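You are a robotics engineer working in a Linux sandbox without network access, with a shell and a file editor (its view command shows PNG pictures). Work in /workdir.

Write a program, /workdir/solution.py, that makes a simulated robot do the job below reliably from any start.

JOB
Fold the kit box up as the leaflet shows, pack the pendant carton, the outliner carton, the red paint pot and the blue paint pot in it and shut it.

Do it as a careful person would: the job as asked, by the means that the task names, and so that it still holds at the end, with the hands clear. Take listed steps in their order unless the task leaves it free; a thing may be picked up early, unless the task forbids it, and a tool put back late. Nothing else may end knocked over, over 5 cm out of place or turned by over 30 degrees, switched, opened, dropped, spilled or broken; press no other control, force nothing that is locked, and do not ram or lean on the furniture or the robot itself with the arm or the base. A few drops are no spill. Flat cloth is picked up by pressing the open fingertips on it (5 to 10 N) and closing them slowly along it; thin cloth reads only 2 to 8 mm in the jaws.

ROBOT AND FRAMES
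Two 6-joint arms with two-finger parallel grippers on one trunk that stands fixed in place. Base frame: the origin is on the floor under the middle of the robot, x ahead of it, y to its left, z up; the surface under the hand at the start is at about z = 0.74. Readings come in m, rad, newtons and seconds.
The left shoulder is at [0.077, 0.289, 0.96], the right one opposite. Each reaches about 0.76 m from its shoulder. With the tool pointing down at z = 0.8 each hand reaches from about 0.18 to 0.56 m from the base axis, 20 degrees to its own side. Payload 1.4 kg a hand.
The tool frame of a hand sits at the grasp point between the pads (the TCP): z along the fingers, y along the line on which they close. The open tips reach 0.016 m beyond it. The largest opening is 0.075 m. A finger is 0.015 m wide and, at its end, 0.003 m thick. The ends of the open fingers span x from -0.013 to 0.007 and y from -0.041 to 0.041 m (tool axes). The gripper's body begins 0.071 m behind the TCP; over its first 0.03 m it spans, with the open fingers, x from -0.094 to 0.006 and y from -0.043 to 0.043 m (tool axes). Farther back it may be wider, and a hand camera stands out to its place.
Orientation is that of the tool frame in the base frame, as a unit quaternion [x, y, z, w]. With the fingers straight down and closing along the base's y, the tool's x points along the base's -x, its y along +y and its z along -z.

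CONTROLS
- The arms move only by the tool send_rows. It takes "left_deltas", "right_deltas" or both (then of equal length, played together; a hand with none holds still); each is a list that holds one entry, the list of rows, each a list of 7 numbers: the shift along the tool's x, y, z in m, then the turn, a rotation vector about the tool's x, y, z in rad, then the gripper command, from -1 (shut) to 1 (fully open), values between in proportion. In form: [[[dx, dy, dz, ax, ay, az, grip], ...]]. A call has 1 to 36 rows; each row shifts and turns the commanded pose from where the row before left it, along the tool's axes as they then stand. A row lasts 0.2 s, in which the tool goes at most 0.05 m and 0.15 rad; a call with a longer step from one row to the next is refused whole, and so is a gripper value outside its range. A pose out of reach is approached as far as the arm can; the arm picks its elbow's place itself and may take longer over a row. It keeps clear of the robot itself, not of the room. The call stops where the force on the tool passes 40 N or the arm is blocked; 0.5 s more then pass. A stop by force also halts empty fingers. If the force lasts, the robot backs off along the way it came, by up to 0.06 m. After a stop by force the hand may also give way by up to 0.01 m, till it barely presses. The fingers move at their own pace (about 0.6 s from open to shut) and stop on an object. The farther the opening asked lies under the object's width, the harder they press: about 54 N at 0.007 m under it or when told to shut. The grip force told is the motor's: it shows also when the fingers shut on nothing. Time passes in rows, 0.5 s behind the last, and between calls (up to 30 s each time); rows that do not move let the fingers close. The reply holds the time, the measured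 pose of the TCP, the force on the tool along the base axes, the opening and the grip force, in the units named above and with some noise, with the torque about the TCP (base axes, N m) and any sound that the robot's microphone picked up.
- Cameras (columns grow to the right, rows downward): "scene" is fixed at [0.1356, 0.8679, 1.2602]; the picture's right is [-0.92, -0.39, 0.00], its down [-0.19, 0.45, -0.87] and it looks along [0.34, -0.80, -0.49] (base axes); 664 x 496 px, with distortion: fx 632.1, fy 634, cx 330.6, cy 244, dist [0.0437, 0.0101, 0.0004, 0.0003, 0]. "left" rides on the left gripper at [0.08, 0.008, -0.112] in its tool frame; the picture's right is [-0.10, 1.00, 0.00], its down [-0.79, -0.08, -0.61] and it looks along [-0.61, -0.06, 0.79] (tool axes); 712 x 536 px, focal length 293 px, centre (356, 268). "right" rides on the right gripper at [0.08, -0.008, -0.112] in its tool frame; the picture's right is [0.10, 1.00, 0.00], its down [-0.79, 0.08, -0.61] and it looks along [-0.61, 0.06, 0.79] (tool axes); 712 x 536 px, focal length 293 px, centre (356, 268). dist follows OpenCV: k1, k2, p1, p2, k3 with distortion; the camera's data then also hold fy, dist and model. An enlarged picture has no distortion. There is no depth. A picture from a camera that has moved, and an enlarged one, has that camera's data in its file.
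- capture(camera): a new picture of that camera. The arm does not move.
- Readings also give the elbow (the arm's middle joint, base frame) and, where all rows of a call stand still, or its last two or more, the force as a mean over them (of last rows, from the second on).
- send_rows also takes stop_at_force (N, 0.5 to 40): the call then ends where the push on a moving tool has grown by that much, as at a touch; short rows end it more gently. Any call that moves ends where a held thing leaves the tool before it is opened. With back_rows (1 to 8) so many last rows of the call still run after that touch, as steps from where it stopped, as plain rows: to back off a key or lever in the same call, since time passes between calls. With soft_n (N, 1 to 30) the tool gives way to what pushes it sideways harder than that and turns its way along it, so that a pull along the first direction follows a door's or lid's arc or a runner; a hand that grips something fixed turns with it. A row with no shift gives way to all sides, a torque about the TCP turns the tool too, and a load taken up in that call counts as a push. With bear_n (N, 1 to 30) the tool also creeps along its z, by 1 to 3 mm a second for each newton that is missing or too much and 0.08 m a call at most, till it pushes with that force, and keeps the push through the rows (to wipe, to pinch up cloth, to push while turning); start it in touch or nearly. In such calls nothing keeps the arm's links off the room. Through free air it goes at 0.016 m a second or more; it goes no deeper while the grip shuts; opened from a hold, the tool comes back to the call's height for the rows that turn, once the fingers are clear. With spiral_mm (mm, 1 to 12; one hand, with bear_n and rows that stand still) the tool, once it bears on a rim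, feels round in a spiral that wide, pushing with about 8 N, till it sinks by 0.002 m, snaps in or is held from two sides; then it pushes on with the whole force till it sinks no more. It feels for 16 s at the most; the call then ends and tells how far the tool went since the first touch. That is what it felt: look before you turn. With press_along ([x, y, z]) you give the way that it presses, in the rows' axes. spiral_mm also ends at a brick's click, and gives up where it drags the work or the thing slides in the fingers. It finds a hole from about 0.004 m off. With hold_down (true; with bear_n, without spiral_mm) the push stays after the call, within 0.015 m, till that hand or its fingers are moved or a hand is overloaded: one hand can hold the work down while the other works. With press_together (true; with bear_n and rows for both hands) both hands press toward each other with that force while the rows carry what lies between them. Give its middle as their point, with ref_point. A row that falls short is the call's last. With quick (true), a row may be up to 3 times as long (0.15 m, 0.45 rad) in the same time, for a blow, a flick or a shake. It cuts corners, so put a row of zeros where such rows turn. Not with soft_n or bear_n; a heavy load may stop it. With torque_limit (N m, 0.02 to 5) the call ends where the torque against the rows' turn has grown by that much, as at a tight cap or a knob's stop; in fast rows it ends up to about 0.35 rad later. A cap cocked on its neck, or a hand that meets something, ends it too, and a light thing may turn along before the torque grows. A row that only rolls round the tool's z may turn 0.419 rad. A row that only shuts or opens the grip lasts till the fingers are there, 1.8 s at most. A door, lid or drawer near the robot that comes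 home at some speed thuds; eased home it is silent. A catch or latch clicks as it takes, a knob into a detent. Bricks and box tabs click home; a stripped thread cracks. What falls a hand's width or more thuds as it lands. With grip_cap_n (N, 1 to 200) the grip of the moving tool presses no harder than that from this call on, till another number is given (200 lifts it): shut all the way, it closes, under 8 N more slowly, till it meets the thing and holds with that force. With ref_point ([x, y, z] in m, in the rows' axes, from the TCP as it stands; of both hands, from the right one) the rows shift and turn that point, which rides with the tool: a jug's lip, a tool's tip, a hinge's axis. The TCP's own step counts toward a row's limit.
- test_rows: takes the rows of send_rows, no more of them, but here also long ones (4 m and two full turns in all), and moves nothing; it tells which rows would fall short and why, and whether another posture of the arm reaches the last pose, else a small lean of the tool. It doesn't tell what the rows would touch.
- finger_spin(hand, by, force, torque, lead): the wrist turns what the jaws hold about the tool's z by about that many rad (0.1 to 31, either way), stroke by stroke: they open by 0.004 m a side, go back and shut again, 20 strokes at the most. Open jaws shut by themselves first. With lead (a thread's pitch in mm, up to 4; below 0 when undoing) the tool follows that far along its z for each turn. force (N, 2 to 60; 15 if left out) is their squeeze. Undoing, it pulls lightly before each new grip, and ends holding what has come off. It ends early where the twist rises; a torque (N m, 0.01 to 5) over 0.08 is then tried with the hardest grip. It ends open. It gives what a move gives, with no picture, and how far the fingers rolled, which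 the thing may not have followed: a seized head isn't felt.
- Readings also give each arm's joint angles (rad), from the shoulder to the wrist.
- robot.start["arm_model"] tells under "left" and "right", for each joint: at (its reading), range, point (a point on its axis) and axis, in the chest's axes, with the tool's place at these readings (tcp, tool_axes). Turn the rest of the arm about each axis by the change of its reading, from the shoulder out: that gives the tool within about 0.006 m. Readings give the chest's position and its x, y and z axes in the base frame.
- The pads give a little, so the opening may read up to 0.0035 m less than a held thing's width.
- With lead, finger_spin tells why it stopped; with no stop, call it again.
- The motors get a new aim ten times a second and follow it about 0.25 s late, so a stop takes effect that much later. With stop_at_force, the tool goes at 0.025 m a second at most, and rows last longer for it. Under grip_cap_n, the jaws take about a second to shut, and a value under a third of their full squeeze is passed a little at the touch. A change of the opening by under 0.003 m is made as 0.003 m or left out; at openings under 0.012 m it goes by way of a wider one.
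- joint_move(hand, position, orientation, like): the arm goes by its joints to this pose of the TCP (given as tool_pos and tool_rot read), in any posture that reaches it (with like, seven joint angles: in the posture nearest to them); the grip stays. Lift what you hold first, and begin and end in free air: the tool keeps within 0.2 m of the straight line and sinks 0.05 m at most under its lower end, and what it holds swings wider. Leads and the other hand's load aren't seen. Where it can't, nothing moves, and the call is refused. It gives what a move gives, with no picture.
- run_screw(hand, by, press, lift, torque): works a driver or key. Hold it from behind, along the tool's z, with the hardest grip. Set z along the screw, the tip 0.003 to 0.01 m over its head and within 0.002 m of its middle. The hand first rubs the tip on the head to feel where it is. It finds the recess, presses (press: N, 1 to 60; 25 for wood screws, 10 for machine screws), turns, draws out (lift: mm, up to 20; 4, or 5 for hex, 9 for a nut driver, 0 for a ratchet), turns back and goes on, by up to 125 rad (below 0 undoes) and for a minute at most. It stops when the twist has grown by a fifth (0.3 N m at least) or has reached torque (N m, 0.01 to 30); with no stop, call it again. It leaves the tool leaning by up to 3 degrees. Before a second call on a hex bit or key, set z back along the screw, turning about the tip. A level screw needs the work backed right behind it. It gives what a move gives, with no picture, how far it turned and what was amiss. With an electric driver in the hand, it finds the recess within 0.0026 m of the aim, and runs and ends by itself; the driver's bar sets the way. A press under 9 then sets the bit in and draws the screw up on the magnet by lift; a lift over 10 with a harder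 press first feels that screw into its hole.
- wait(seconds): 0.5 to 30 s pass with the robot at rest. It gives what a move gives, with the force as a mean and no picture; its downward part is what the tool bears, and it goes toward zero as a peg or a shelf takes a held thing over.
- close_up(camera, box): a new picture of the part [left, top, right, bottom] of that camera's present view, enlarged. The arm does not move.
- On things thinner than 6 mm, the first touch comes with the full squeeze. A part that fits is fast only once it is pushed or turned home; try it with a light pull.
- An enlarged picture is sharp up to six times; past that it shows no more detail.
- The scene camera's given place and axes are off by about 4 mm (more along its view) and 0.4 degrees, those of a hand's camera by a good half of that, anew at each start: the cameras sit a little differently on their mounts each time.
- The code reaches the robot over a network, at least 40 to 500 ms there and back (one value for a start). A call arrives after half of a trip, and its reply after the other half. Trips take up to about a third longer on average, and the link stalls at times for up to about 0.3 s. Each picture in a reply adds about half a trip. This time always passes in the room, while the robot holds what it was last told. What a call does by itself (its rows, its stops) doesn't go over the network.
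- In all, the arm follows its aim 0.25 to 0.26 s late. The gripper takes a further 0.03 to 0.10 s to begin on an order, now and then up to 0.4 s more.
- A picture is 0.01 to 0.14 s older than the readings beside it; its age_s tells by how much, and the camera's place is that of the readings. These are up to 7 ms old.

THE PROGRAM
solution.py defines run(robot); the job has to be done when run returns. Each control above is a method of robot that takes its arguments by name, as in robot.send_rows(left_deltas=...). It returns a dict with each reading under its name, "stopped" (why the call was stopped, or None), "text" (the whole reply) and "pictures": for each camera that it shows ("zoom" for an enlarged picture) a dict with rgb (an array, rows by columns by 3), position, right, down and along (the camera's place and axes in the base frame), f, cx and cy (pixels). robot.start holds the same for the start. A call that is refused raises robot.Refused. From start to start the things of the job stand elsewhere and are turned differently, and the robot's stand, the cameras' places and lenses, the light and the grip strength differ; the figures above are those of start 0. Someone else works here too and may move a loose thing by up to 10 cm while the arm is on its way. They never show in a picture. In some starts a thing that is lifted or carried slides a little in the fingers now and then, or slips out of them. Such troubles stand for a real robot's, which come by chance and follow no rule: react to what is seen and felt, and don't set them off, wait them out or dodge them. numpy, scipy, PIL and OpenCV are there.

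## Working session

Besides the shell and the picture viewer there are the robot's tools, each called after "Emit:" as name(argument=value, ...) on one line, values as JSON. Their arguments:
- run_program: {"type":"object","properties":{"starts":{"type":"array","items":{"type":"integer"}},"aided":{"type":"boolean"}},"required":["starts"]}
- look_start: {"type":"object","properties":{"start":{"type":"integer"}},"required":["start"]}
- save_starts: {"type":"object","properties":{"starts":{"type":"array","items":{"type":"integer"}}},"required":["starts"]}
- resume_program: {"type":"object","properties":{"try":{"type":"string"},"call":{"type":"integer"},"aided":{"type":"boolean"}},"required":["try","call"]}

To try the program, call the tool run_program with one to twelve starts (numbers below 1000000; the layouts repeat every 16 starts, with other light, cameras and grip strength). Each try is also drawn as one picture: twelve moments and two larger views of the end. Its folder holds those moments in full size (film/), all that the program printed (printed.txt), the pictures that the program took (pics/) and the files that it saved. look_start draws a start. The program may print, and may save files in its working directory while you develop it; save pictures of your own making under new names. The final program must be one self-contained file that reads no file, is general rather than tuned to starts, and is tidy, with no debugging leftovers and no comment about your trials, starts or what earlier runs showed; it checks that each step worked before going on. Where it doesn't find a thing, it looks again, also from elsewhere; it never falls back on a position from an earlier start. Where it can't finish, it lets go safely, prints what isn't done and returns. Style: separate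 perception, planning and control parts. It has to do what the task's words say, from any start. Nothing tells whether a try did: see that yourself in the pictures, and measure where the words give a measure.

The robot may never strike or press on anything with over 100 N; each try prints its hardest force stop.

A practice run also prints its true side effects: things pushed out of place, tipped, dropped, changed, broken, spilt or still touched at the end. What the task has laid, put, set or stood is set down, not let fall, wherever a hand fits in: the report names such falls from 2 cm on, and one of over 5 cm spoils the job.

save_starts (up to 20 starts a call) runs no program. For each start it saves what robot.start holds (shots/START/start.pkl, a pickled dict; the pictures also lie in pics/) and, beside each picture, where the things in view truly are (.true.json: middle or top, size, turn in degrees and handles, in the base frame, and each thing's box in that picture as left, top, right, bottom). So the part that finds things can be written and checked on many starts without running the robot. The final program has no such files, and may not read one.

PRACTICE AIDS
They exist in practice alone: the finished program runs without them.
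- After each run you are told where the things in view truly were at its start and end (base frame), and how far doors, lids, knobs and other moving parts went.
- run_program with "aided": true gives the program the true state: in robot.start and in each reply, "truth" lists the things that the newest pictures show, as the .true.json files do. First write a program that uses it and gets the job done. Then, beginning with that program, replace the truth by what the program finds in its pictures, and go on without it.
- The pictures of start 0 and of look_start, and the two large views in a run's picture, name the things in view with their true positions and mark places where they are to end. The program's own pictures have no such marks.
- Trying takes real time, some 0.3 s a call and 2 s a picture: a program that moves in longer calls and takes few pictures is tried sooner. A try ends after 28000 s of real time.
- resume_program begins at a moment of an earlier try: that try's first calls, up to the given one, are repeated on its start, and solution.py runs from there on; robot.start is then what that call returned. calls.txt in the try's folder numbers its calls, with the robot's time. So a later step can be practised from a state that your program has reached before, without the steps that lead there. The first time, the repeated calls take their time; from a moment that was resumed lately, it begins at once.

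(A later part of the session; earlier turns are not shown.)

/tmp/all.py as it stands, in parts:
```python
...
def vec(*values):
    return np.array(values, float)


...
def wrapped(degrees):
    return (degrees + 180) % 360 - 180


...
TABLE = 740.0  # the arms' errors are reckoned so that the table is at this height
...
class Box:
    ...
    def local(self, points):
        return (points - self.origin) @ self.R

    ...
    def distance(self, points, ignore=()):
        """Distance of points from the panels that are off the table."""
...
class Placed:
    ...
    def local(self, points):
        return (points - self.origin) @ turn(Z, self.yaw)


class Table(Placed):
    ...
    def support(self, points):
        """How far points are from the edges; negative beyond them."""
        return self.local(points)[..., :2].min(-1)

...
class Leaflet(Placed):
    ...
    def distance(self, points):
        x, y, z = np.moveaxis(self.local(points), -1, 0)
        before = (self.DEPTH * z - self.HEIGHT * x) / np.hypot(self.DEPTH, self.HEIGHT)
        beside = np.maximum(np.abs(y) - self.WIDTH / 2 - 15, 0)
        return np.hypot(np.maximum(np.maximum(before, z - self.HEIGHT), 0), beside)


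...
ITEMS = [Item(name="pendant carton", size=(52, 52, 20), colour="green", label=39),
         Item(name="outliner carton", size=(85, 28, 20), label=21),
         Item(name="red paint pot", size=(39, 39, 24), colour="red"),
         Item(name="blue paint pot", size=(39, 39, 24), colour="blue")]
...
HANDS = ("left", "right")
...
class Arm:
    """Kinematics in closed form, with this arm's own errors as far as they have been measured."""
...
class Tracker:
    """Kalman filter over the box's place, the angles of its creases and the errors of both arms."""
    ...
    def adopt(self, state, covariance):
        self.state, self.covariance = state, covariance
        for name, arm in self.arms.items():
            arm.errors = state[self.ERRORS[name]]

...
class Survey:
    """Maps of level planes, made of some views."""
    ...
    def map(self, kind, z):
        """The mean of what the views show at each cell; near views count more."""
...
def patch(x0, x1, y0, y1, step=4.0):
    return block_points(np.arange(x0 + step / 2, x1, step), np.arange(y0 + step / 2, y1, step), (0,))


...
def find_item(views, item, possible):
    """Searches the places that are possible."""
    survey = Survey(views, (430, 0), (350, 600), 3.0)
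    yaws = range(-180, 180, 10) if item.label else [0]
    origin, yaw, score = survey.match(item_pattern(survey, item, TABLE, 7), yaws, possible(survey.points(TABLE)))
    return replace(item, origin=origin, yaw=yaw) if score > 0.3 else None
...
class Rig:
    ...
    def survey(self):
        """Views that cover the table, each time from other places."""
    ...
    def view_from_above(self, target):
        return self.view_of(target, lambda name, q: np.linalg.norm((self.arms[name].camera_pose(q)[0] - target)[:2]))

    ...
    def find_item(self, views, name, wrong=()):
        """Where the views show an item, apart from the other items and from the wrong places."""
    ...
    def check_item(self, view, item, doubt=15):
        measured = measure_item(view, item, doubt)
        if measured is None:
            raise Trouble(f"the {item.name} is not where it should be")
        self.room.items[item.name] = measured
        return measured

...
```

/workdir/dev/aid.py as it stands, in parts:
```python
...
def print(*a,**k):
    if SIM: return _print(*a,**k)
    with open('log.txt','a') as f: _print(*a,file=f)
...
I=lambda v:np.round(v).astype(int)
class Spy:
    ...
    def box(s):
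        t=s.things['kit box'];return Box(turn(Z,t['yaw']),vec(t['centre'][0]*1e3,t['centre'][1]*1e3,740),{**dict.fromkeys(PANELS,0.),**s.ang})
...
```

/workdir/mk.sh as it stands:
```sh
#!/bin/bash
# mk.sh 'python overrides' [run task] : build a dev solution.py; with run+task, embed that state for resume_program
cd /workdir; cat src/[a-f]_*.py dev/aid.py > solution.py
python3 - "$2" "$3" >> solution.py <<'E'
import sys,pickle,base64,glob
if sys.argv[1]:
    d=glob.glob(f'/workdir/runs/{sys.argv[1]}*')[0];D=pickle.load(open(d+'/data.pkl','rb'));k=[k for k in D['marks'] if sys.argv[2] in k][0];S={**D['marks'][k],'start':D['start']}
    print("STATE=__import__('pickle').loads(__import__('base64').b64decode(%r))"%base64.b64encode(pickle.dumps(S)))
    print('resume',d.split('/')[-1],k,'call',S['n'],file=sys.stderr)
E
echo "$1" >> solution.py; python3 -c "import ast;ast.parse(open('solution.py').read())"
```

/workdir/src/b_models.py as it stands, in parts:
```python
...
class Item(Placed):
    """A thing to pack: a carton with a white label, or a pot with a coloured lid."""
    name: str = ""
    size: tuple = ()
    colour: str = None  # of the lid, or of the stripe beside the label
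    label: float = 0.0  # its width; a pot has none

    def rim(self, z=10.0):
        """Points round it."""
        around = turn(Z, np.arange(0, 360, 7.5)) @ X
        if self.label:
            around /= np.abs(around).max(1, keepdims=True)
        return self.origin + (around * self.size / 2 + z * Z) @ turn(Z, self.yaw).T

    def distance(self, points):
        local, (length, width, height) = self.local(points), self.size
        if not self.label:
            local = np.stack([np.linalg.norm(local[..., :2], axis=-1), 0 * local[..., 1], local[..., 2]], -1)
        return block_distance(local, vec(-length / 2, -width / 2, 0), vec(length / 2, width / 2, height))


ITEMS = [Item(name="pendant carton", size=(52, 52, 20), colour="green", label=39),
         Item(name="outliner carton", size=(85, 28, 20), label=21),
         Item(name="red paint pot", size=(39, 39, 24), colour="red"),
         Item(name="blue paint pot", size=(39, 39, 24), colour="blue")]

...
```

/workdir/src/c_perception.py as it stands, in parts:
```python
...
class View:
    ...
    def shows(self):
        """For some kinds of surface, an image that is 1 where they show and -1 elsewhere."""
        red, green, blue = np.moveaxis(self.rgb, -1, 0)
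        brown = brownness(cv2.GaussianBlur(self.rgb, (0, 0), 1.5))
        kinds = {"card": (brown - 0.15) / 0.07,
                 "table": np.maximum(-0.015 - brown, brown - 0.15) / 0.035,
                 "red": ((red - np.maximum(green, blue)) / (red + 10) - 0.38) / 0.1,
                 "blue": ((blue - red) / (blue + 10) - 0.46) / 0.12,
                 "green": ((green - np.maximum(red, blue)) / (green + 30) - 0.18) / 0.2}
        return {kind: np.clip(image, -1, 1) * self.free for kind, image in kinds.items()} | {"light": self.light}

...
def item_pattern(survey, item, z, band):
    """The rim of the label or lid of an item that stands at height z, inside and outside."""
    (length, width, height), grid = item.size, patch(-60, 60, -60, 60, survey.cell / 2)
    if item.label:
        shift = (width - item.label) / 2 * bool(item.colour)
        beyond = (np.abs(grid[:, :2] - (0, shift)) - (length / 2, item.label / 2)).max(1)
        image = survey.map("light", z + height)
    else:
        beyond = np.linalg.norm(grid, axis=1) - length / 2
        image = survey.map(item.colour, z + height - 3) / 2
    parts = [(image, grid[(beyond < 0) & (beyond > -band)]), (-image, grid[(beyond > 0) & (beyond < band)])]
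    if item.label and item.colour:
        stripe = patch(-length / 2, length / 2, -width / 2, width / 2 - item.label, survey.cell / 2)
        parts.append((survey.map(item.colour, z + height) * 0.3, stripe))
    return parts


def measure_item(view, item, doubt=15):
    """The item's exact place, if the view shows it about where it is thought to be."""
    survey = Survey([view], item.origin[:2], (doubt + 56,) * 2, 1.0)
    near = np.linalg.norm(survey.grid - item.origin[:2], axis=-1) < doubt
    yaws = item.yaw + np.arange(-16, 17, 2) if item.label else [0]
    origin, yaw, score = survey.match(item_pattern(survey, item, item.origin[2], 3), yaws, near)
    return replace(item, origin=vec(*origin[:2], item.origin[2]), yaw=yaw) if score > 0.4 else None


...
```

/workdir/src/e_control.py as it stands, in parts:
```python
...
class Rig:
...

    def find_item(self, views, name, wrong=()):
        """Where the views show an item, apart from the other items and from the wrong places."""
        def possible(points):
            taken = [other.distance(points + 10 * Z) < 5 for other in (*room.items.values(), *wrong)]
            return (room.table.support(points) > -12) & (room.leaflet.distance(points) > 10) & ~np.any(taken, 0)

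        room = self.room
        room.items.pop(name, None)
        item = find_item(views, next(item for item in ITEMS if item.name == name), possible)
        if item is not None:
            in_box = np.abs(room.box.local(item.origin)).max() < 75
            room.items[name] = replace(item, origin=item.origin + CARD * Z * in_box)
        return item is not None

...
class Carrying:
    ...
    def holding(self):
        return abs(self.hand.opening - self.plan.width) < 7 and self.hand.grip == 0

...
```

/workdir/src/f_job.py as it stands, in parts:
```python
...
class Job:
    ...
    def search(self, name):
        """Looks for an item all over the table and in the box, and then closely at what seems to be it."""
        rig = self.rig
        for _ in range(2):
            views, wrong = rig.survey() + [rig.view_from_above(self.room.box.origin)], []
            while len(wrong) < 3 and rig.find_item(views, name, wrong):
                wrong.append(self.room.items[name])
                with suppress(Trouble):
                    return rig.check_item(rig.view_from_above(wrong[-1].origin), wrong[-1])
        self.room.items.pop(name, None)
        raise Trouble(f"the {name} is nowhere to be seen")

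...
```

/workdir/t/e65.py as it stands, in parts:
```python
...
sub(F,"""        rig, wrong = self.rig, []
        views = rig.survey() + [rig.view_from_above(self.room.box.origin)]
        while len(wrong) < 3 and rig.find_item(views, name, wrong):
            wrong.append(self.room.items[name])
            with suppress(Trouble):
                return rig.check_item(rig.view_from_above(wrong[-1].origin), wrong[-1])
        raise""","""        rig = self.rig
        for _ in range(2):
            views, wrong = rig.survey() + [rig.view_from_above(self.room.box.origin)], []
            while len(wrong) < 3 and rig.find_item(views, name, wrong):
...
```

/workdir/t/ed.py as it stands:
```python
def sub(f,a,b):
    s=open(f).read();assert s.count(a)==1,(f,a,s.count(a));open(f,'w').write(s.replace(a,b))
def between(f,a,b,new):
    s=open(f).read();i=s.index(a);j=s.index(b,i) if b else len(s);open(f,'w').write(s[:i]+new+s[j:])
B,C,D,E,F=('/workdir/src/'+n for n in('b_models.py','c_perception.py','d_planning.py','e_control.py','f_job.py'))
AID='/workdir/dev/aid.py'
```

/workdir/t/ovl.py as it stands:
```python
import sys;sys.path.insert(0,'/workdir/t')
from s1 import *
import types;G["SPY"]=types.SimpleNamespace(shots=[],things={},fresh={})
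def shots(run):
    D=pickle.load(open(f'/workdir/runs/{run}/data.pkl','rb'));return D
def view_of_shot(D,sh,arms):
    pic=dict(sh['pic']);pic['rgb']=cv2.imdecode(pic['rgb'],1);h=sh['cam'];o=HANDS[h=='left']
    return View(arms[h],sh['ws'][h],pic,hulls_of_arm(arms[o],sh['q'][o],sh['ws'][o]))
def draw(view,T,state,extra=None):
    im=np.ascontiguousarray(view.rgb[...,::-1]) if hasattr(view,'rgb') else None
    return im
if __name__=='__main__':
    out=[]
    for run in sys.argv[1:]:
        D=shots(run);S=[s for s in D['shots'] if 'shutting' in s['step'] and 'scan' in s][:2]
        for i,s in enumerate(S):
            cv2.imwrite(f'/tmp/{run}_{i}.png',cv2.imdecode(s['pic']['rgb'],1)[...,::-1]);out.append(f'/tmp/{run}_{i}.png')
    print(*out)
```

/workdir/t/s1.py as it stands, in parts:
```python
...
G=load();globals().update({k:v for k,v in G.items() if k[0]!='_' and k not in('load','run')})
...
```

View /tmp/m.png

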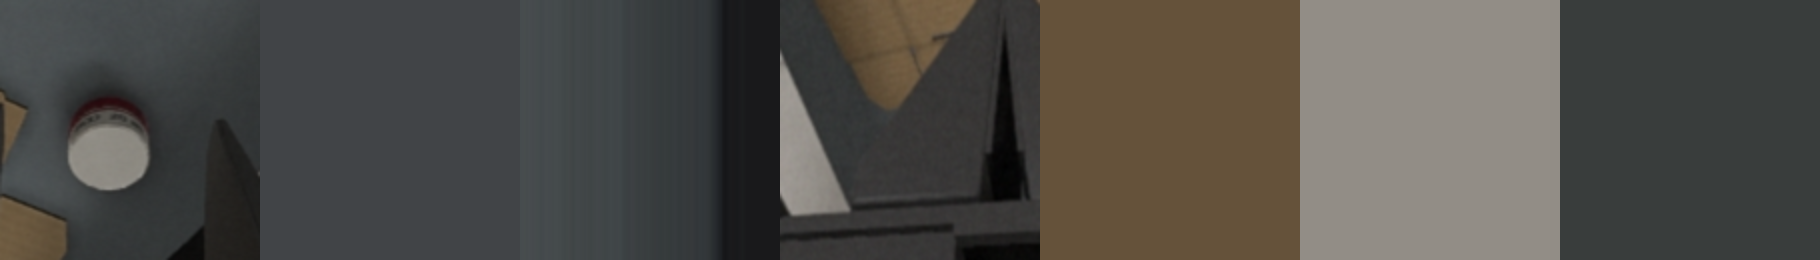

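```bash
cd /workdir && cat > t/e73.py <<'EOF'
from ed import *
sub(B,'''    label: float = 0.0  # its width; a pot has none
''','''    label: float = 0.0  # its width; a pot has none
    upright: bool = True  # one that fell may lie on its side or face down
''')
sub(C,'''        kinds = {"card": (brown - 0.15) / 0.07,
                 "table": np.maximum(-0.015 - brown, brown - 0.15) / 0.035,
''','''        bluish = (brown < -0.015) & (self.free > 0)
        table = np.median(self.rgb[bluish if bluish.any() else self.free > 0], axis=0)
        unlike_table = np.abs(np.log((self.rgb + 8) / (table + 8))).max(-1)
        kinds = {"card": (brown - 0.15) / 0.07,
                 "table": np.maximum(-0.015 - brown, brown - 0.15) / 0.035,
                 "thing": np.minimum((0.15 - brown) / 0.07, (unlike_table - 0.3) / 0.2),
''')
sub(C,'''def measure_item(view, item, doubt=15):''','''def outline_pattern(survey, item, z):
    """An item that lies any way up: something of its size that is neither table nor card."""
    grid = patch(-60, 60, -60, 60, survey.cell)
    beyond = replace(item, origin=0 * X, yaw=0.0).distance(grid + 10 * Z)
    image = cv2.GaussianBlur(survey.map("thing", z + item.size[2] / 2), (0, 0), 4 / survey.cell) / 1.5
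    return [(image, grid[beyond <= 0]), (-image, grid[(beyond > 4) & (beyond < 16)])]


def measure_item(view, item, doubt=15):''')
sub(C,'''    (length, width, height), grid = item.size, patch(-60, 60, -60, 60, survey.cell / 2)
    if item.label:''','''    if not item.upright:
        return outline_pattern(survey, item, z)
    (length, width, height), grid = item.size, patch(-60, 60, -60, 60, survey.cell / 2)
    if item.label:''')
sub(E,'''    def find_item(self, views, name, wrong=()):''','''    def find_item(self, views, name, upright=True, wrong=()):''')
sub(E,'''        item = find_item(views, next(item for item in ITEMS if item.name == name), possible)''','''        item = find_item(views, next(replace(item, upright=upright) for item in ITEMS if item.name == name), possible)''')
sub(E,'''        return abs(self.hand.opening - self.plan.width) < 7 and self.hand.grip == 0''','''        return 14 < self.hand.opening < self.plan.width + 7 and self.hand.grip == 0''')
sub(F,'''            views, wrong = rig.survey() + [rig.view_from_above(self.room.box.origin)], []
            while len(wrong) < 3 and rig.find_item(views, name, wrong):
                wrong.append(self.room.items[name])
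                with suppress(Trouble):
                    return rig.check_item(rig.view_from_above(wrong[-1].origin), wrong[-1])
''','''            views = rig.survey() + [rig.view_from_above(self.room.box.origin)]
            for upright in (True, False):
                wrong = []
                while len(wrong) < 3 and rig.find_item(views, name, upright, wrong):
                    wrong.append(self.room.items[name])
                    with suppress(Trouble):
                        return rig.check_item(rig.view_from_above(wrong[-1].origin), wrong[-1])
''')
EOF
cd t && python3 e73.py && cd .. && grep -n "^def block_distance" -A6 src/*.py && ./mk.sh '' && cat > t/tb.py <<'EOF'
from ovl import *
SC=[]
m0=Survey.match
def m(*a,**k): r=m0(*a,**k);SC.append(r[2]);return r
Survey.match=m
def setup(run):
    D=shots(run);arms={h:Arm(h,D['start']) for h in HANDS};T=Tracker(arms);return D,arms,T
def at(D,T,k):
    S=[s for s in D['marks'].values() if s['n']<D['shots'][k]['n']][-1];T.adopt(*S['tracker']);return G['unplain'](pickle.loads(S['room']))
def truth(D,k,name):
    for s in D['shots'][k::-1]:
        for t in s['truth']:
            if t['name']==name: return t
def one(c):
    run,a,b,name=c;D,arms,T=setup(run);room=at(D,T,a);views=[view_of_shot(D,s,arms) for s in D['shots'][a:b]];t=truth(D,b-1,name);c=np.array(t['centre'])*1e3
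    item=replace(next(i for i in ITEMS if i.name==name),upright=False);wrong=[]
    others=[replace(i,origin=vec(*np.array(truth(D,b-1,i.name)['centre'][:2])*1e3,TABLE),yaw=truth(D,b-1,i.name)['yaw']) for i in ITEMS if i.name!=name]
    def possible(points):
        taken=[o.distance(points+10*Z)<5 for o in (*others,*wrong)]
        return (room.table.support(points)>-12)&(room.leaflet.distance(points)>10)&~np.any(taken,0)
    out=f'{run[:3]} {a} {name[:4]} t{t["tilt"]}:'
    for _ in range(3):
        f=find_item(views,item,possible)
        out+=' %.2f'%SC[-1]
        if f is None: break
        wrong.append(f);out+=' %s'%I(f.origin[:2]-c[:2])+(' y%d'%wrapped(2*(f.yaw-t['yaw'])/2) if item.label else '')
    im=Survey(views,(430,0),(350,600),3.0).map('thing',TABLE+11)
    return out,np.uint8(127+127*im[::-1,::-1])
if __name__=='__main__':
    C=[('071_start37',38,47,'pendant carton'),('071_start37',64,73,'outliner carton'),('072_start2',25,33,'red paint pot'),('072_start2',25,33,'outliner carton'),('072_start13',24,32,'outliner carton'),('071_start37',121,130,'blue paint pot')]
    with Pool(2) as p: R=p.map(one,C)
    print(*[r[0] for r in R],sep='\n');cv2.imwrite('/tmp/m.png',cv2.resize(np.vstack([np.hstack([r[1] for r in R[i:i+3]]) for i in (0,3)]),None,fx=1.5,fy=1.5))
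EOF
cd t && python3 tb.py | grep -v "^  "
```

```text
src/a_geometry.py:88:def block_distance(points, low, high):
src/a_geometry.py-89-    """Signed distance of points from an axis-aligned block."""
src/a_geometry.py-90-    out = np.maximum(low - points, points - high)
src/a_geometry.py-91-    return np.linalg.norm(np.maximum(out, 0), axis=-1) + np.minimum(out.max(-1), 0)
src/a_geometry.py-92-
src/a_geometry.py-93-
071 38 pend t180: 0.57 [11 -1] y95 0.54 [-121 -364] y135 0.50 [-19 -13] y65
071 64 outl t180: 0.97 [3 5] y-2 0.55 [  30 -133] y88 0.55 [ -87 -523] y88
072 25 red  t180: 0.67 [10 -3] 0.43 [-86 330] 0.42 [-86  48]
072 25 outl t0: 0.65 [ 8 -2] y-178 0.53 [-10   7] y172 0.46 [-67 325] y-158
072 24 outl t0: 0.73 [2 4] y177 0.53 [-37 148] y67 0.50 [-160  187] y-63
071 121 blue t0: 0.98 [ 5 -1] 0.50 [-133 -445] 0.47 [-163 -316]
```

View /tmp/m.png

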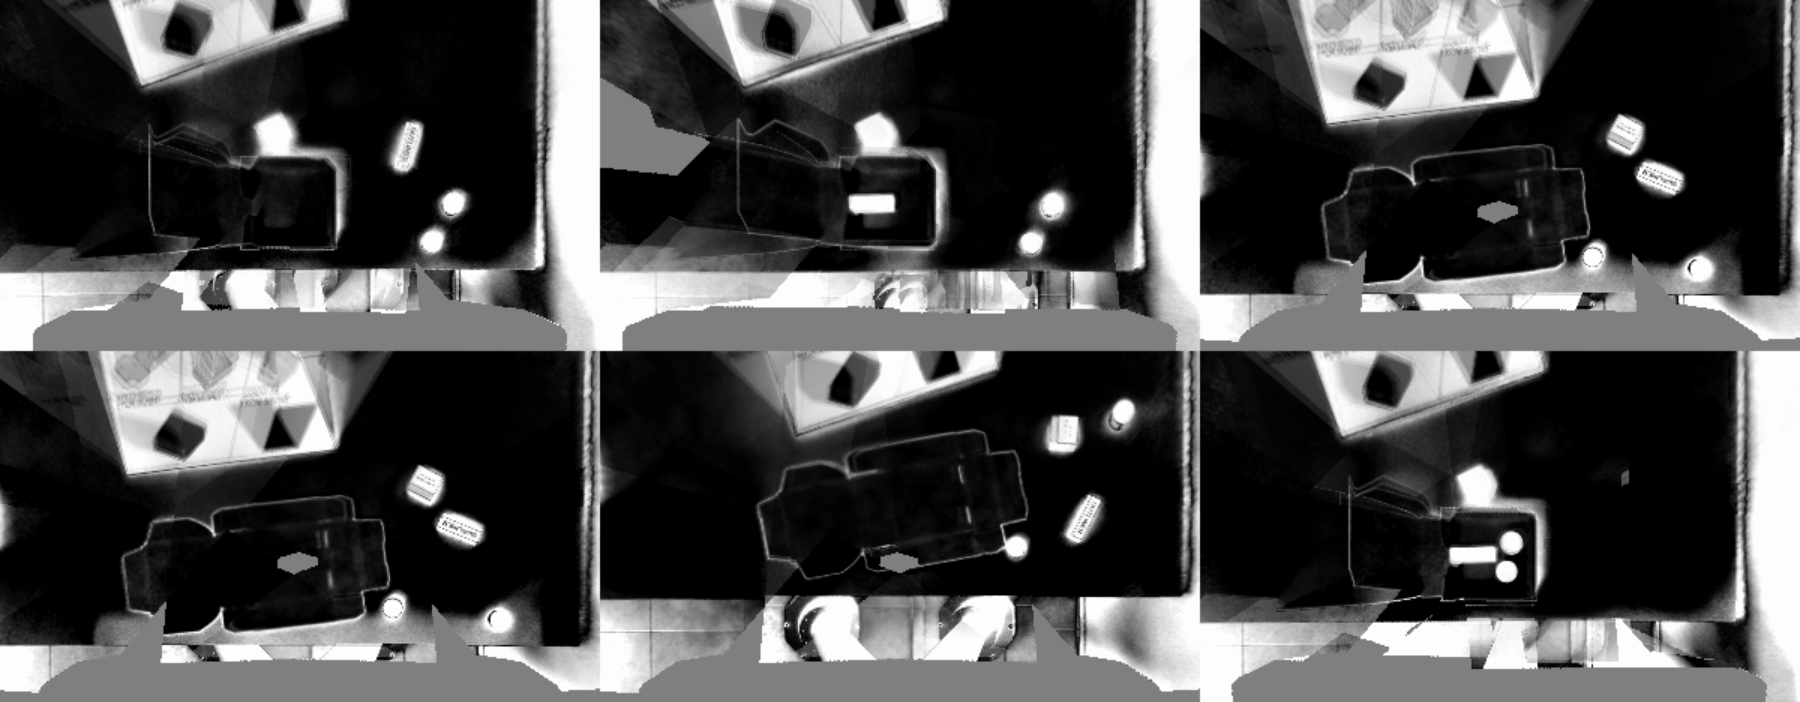

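```bash
cd /workdir && cat > t/e74.py <<'EOF'
from ed import *
sub(C,'''        table = np.median(self.rgb[bluish if bluish.any() else self.free > 0], axis=0)
        unlike_table = np.abs(np.log((self.rgb + 8) / (table + 8))).max(-1)
''','''        over_table = np.log((self.rgb + 8) / np.median(self.rgb[bluish if bluish.any() else self.free > 0] + 8, 0))
''')
sub(C,'''                 "thing": np.minimum((0.15 - brown) / 0.07, (unlike_table - 0.3) / 0.2),
''','''                 "white": np.minimum((0.15 - brown) / 0.07, (over_table.mean(-1) - 0.25) / 0.15),
                 "black": np.minimum((0.15 - brown) / 0.07, (-over_table.max(-1) - 0.42) / 0.15),
''')
sub(C,'''    """An item that lies any way up: something of its size that is neither table nor card."""''','''    """An item that lies any way up: something of its size that is white or of its colour."""''')
sub(C,'''    image = cv2.GaussianBlur(survey.map("thing", z + item.size[2] / 2), (0, 0), 4 / survey.cell) / 1.5
''','''    white, coloured = (survey.map(kind, z + item.size[2] / 2) for kind in ("white", item.colour or "black"))
    image = cv2.GaussianBlur(np.maximum(white, coloured), (0, 0), 4 / survey.cell) / 1.5
''')
EOF
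cd t && python3 e74.py && cd .. && ./mk.sh '' && cd t && sed -i "s/    im=Survey(views,(430,0),(350,600),3.0).map('thing',TABLE+11)/    S=Survey(views,(430,0),(350,600),3.0);im=np.maximum(S.map('white',TABLE+11),S.map(item.colour or 'black',TABLE+11))/" tb.py && python3 tb.py | grep -v "^  "
```

```text
071 38 pend t180: 0.77 [8 2] y85 0.48 [-280 -397] y115 0.32 [-280  179] y85
071 64 outl t180: 1.05 [3 5] y-2 0.54 [111 -16] y18 0.40 [141 -34] y68
072 25 red  t180: 1.05 [1 3] 0.57 [-86 435] 0.54 [-86 147]
072 25 outl t0: 0.76 [2 1] y-178 0.58 [-244  -83] y-168 0.47 [-184  133] y112
072 24 outl t0: 0.82 [2 1] y177 0.56 [-160  190] y107 0.55 [203  28] y-163
071 121 blue t0: 1.03 [5 2] 0.54 [-163 -316] 0.46 [-163 -217]
```

View /tmp/m.png

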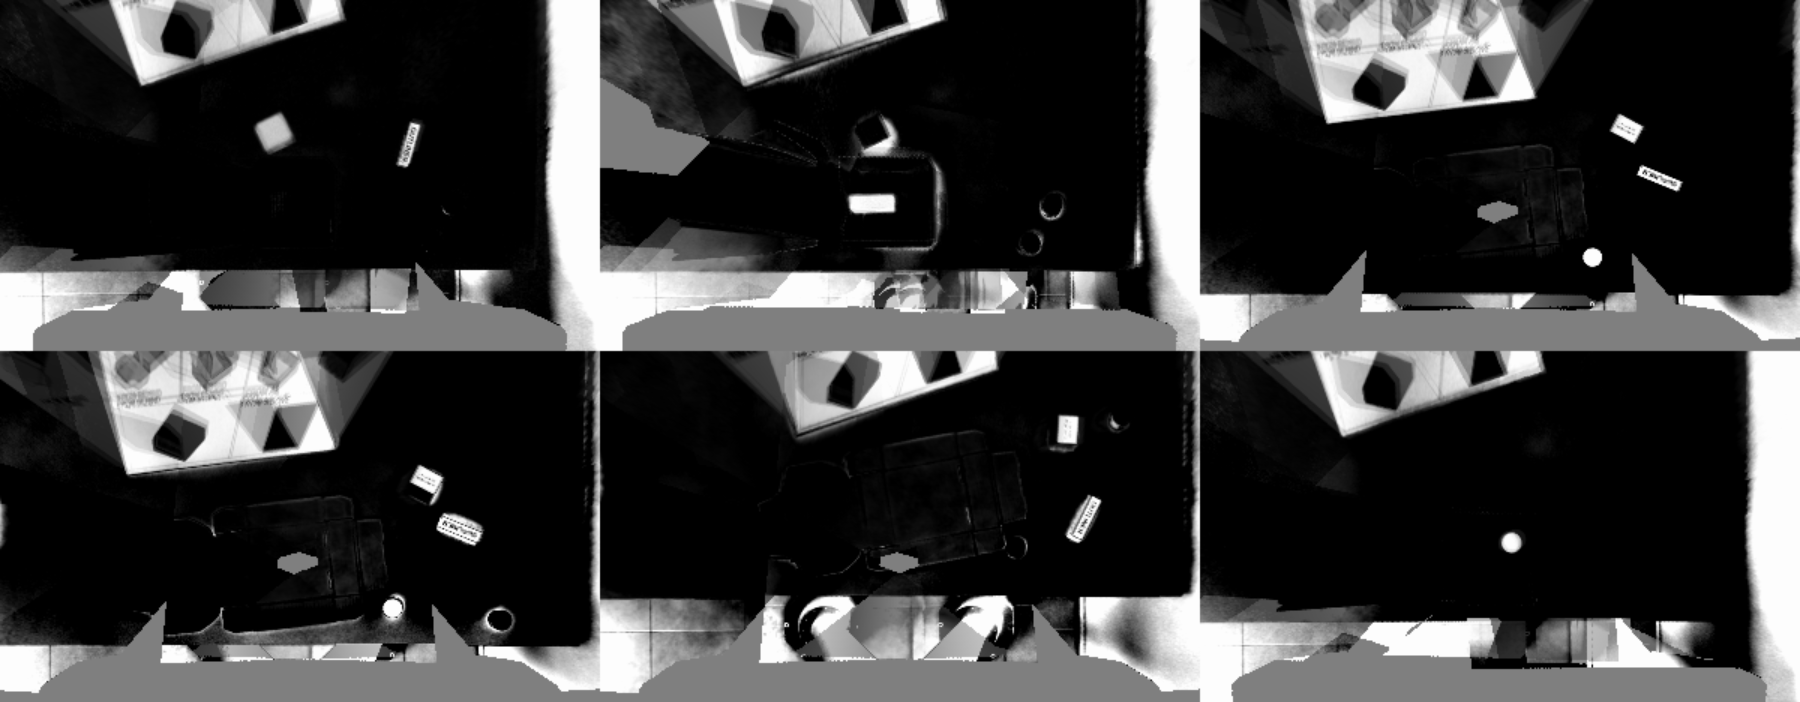

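```bash
cd /workdir/t && cat > tb2.py <<'EOF'
from tb import *
import glob,os
def one(run):
    D,arms,T=setup(run);out=[]
    for k,s in enumerate(D['shots']):
        if 'packing' not in s['step'] or s['ws'][s['cam']]<30: continue
        name=s['step'][12:];at(D,T,k);v=view_of_shot(D,s,arms);t=truth(D,k,name);c=np.array(t['centre'])*1e3
        if c[2]>760: continue
        item=replace(next(i for i in ITEMS if i.name==name),origin=vec(c[0],c[1],t['foot_top_z'][0]*1e3),yaw=t['yaw'])
        a=measure_item(v,item)
        if a is None: continue
        b=measure_item(v,replace(a,upright=False));sc=SC[-1]
        out.append((name[:4],int(a.origin[2]>741),sc,*(np.abs(a.local(b.origin)[:2]) if b else (99,99)),abs(b.yaw-a.yaw) if b and a.label else 0))
    return out
if __name__=='__main__':
    with Pool(2) as p: R=sum(p.map(one,[os.path.basename(d) for d in sorted(glob.glob('/workdir/runs/064_*'))]),[])
    for n in('pend','outl','red ','blue'):
        for ib in(0,1):
            A=np.array([r[2:] for r in R if r[:2]==(n,ib)]);print(n,ib,len(A),'score min %.2f med %.2f'%(A[:,0].min(),np.median(A[:,0])),'err med',np.median(A[:,1:],0),'max',A[:,1:].max(0))
EOF
python3 tb2.py | grep -v "^  "
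```

```text
pend 0 13 score min 0.89 med 0.92 err med [0.4 4.2 0. ] max [6.4 6.3 2. ]
pend 1 11 score min 0.91 med 0.94 err med [0.3 6.  2. ] max [7. 9. 4.]
outl 0 13 score min 0.50 med 0.81 err med [1.8 3.4 2. ] max [10.1  8.  16. ]
outl 1 11 score min 0.84 med 0.88 err med [6. 4. 0.] max [7.1 4.1 0. ]
red  0 13 score min 0.87 med 1.12 err med [1. 4. 0.] max [5. 6. 0.]
red  1 19 score min 1.06 med 1.13 err med [1. 4. 0.] max [ 3. 10.  0.]
blue 0 13 score min 1.05 med 1.12 err med [1. 5. 0.] max [5. 6. 0.]
blue 1 11 score min 0.77 med 1.01 err med [0. 6. 0.] max [ 1. 12.  0.]
```

```bash
cd /workdir && ls runs | tail -8 && cat mk.sh fin.sh && diff -r bak/069/src src | head -300
```

```text
070_start18
070_start22
070_start30
070_start31
071_start37
072_start13
072_start2
072_start9
#!/bin/bash
# mk.sh 'python overrides' [run task] : build a dev solution.py; with run+task, embed that state for resume_program
cd /workdir; cat src/[a-f]_*.py dev/aid.py > solution.py
python3 - "$2" "$3" >> solution.py <<'E'
import sys,pickle,base64,glob
if sys.argv[1]:
    d=glob.glob(f'/workdir/runs/{sys.argv[1]}*')[0];D=pickle.load(open(d+'/data.pkl','rb'));k=[k for k in D['marks'] if sys.argv[2] in k][0];S={**D['marks'][k],'start':D['start']}
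    print("STATE=__import__('pickle').loads(__import__('base64').b64decode(%r))"%base64.b64encode(pickle.dumps(S)))
    print('resume',d.split('/')[-1],k,'call',S['n'],file=sys.stderr)
E
echo "$1" >> solution.py; python3 -c "import ast;ast.parse(open('solution.py').read())"
#!/bin/bash
# builds the final solution.py
cd /workdir; python3 - <<'P'
import glob,ast,re,collections
s='\n\n\n'.join(open(f).read().strip('\n') for f in sorted(glob.glob('src/[a-f]_*.py')))+'\n'
open('solution.py','w').write(s);T=ast.parse(s)
words=collections.Counter(re.findall(r'[A-Za-z_]\w*',s))
for n in ast.walk(T):
    names=[n.name] if isinstance(n,(ast.FunctionDef,ast.ClassDef)) else [n.id] if isinstance(n,ast.Name) and isinstance(n.ctx,ast.Store) else [n.attr] if isinstance(n,ast.Attribute) and isinstance(n.ctx,ast.Store) else [a.asname or a.name for a in n.names] if isinstance(n,(ast.Import,ast.ImportFrom)) else [n.arg] if isinstance(n,ast.arg) else []
    for k in names:
        if words[k]<2 and k!='run' and not k.startswith('__'): print('unused',k,n.lineno)
for f in ast.walk(T):
    if isinstance(f,ast.FunctionDef):
        loads={n.id for n in ast.walk(f) if isinstance(n,ast.Name) and isinstance(n.ctx,ast.Load)}
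        for n in ast.walk(f):
            k=n.id if isinstance(n,ast.Name) and isinstance(n.ctx,ast.Store) else n.arg if isinstance(n,ast.arg) else None
            if k and k not in loads and k not in('_','self'): print('unused local',f.name,k,n.lineno)
import builtins
defined={n.id for n in ast.walk(T) if isinstance(n,ast.Name) and isinstance(n.ctx,ast.Store)}|{n.name for n in ast.walk(T) if isinstance(n,(ast.FunctionDef,ast.ClassDef,ast.ExceptHandler))}|{n.arg for n in ast.walk(T) if isinstance(n,ast.arg)}|{(a.asname or a.name) for n in ast.walk(T) if isinstance(n,(ast.Import,ast.ImportFrom)) for a in n.names}|set(dir(builtins))
for n in ast.walk(T):
    if isinstance(n,ast.Name) and n.id not in defined: print('UNDEFINED',n.id,n.lineno)
L=s.split('\n');print(len(L),'lines; longest',max(map(len,L)),'over 130:',sum(len(l)>130 for l in L),'over 120:',sum(len(l)>120 for l in L))
P
diff -r bak/069/src/b_models.py src/b_models.py
194a195
>     upright: bool = True  # one that fell may lie on its side or face down
diff -r bak/069/src/c_perception.py src/c_perception.py
89a90,91
>         bluish = (brown < -0.015) & (self.free > 0)
>         over_table = np.log((self.rgb + 8) / np.median(self.rgb[bluish if bluish.any() else self.free > 0] + 8, 0))
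91a94,95
>                  "white": np.minimum((0.15 - brown) / 0.07, (over_table.mean(-1) - 0.25) / 0.15),
>                  "black": np.minimum((0.15 - brown) / 0.07, (-over_table.max(-1) - 0.42) / 0.15),
538a543,544
>     if not item.upright:
>         return outline_pattern(survey, item, z)
551a558,566
> 
> 
> def outline_pattern(survey, item, z):
>     """An item that lies any way up: something of its size that is white or of its colour."""
>     grid = patch(-60, 60, -60, 60, survey.cell)
>     beyond = replace(item, origin=0 * X, yaw=0.0).distance(grid + 10 * Z)
>     white, coloured = (survey.map(kind, z + item.size[2] / 2) for kind in ("white", item.colour or "black"))
>     image = cv2.GaussianBlur(np.maximum(white, coloured), (0, 0), 4 / survey.cell) / 1.5
>     return [(image, grid[beyond <= 0]), (-image, grid[(beyond > 4) & (beyond < 16)])]
diff -r bak/069/src/e_control.py src/e_control.py
351c351
<     def find_item(self, views, name, wrong=()):
---
>     def find_item(self, views, name, upright=True, wrong=()):
359c359
<         item = find_item(views, next(item for item in ITEMS if item.name == name), possible)
---
>         item = find_item(views, next(replace(item, upright=upright) for item in ITEMS if item.name == name), possible)
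733c733
<         return abs(self.hand.opening - self.plan.width) < 7 and self.hand.grip == 0
---
>         return 14 < self.hand.opening < self.plan.width + 7 and self.hand.grip == 0
diff -r bak/069/src/f_job.py src/f_job.py
86,90c86,92
<             views, wrong = rig.survey() + [rig.view_from_above(self.room.box.origin)], []
<             while len(wrong) < 3 and rig.find_item(views, name, wrong):
<                 wrong.append(self.room.items[name])
<                 with suppress(Trouble):
<                     return rig.check_item(rig.view_from_above(wrong[-1].origin), wrong[-1])
---
>             views = rig.survey() + [rig.view_from_above(self.room.box.origin)]
>             for upright in (True, False):
>                 wrong = []
>                 while len(wrong) < 3 and rig.find_item(views, name, upright, wrong):
>                     wrong.append(self.room.items[name])
>                     with suppress(Trouble):
>                         return rig.check_item(rig.view_from_above(wrong[-1].origin), wrong[-1])
```

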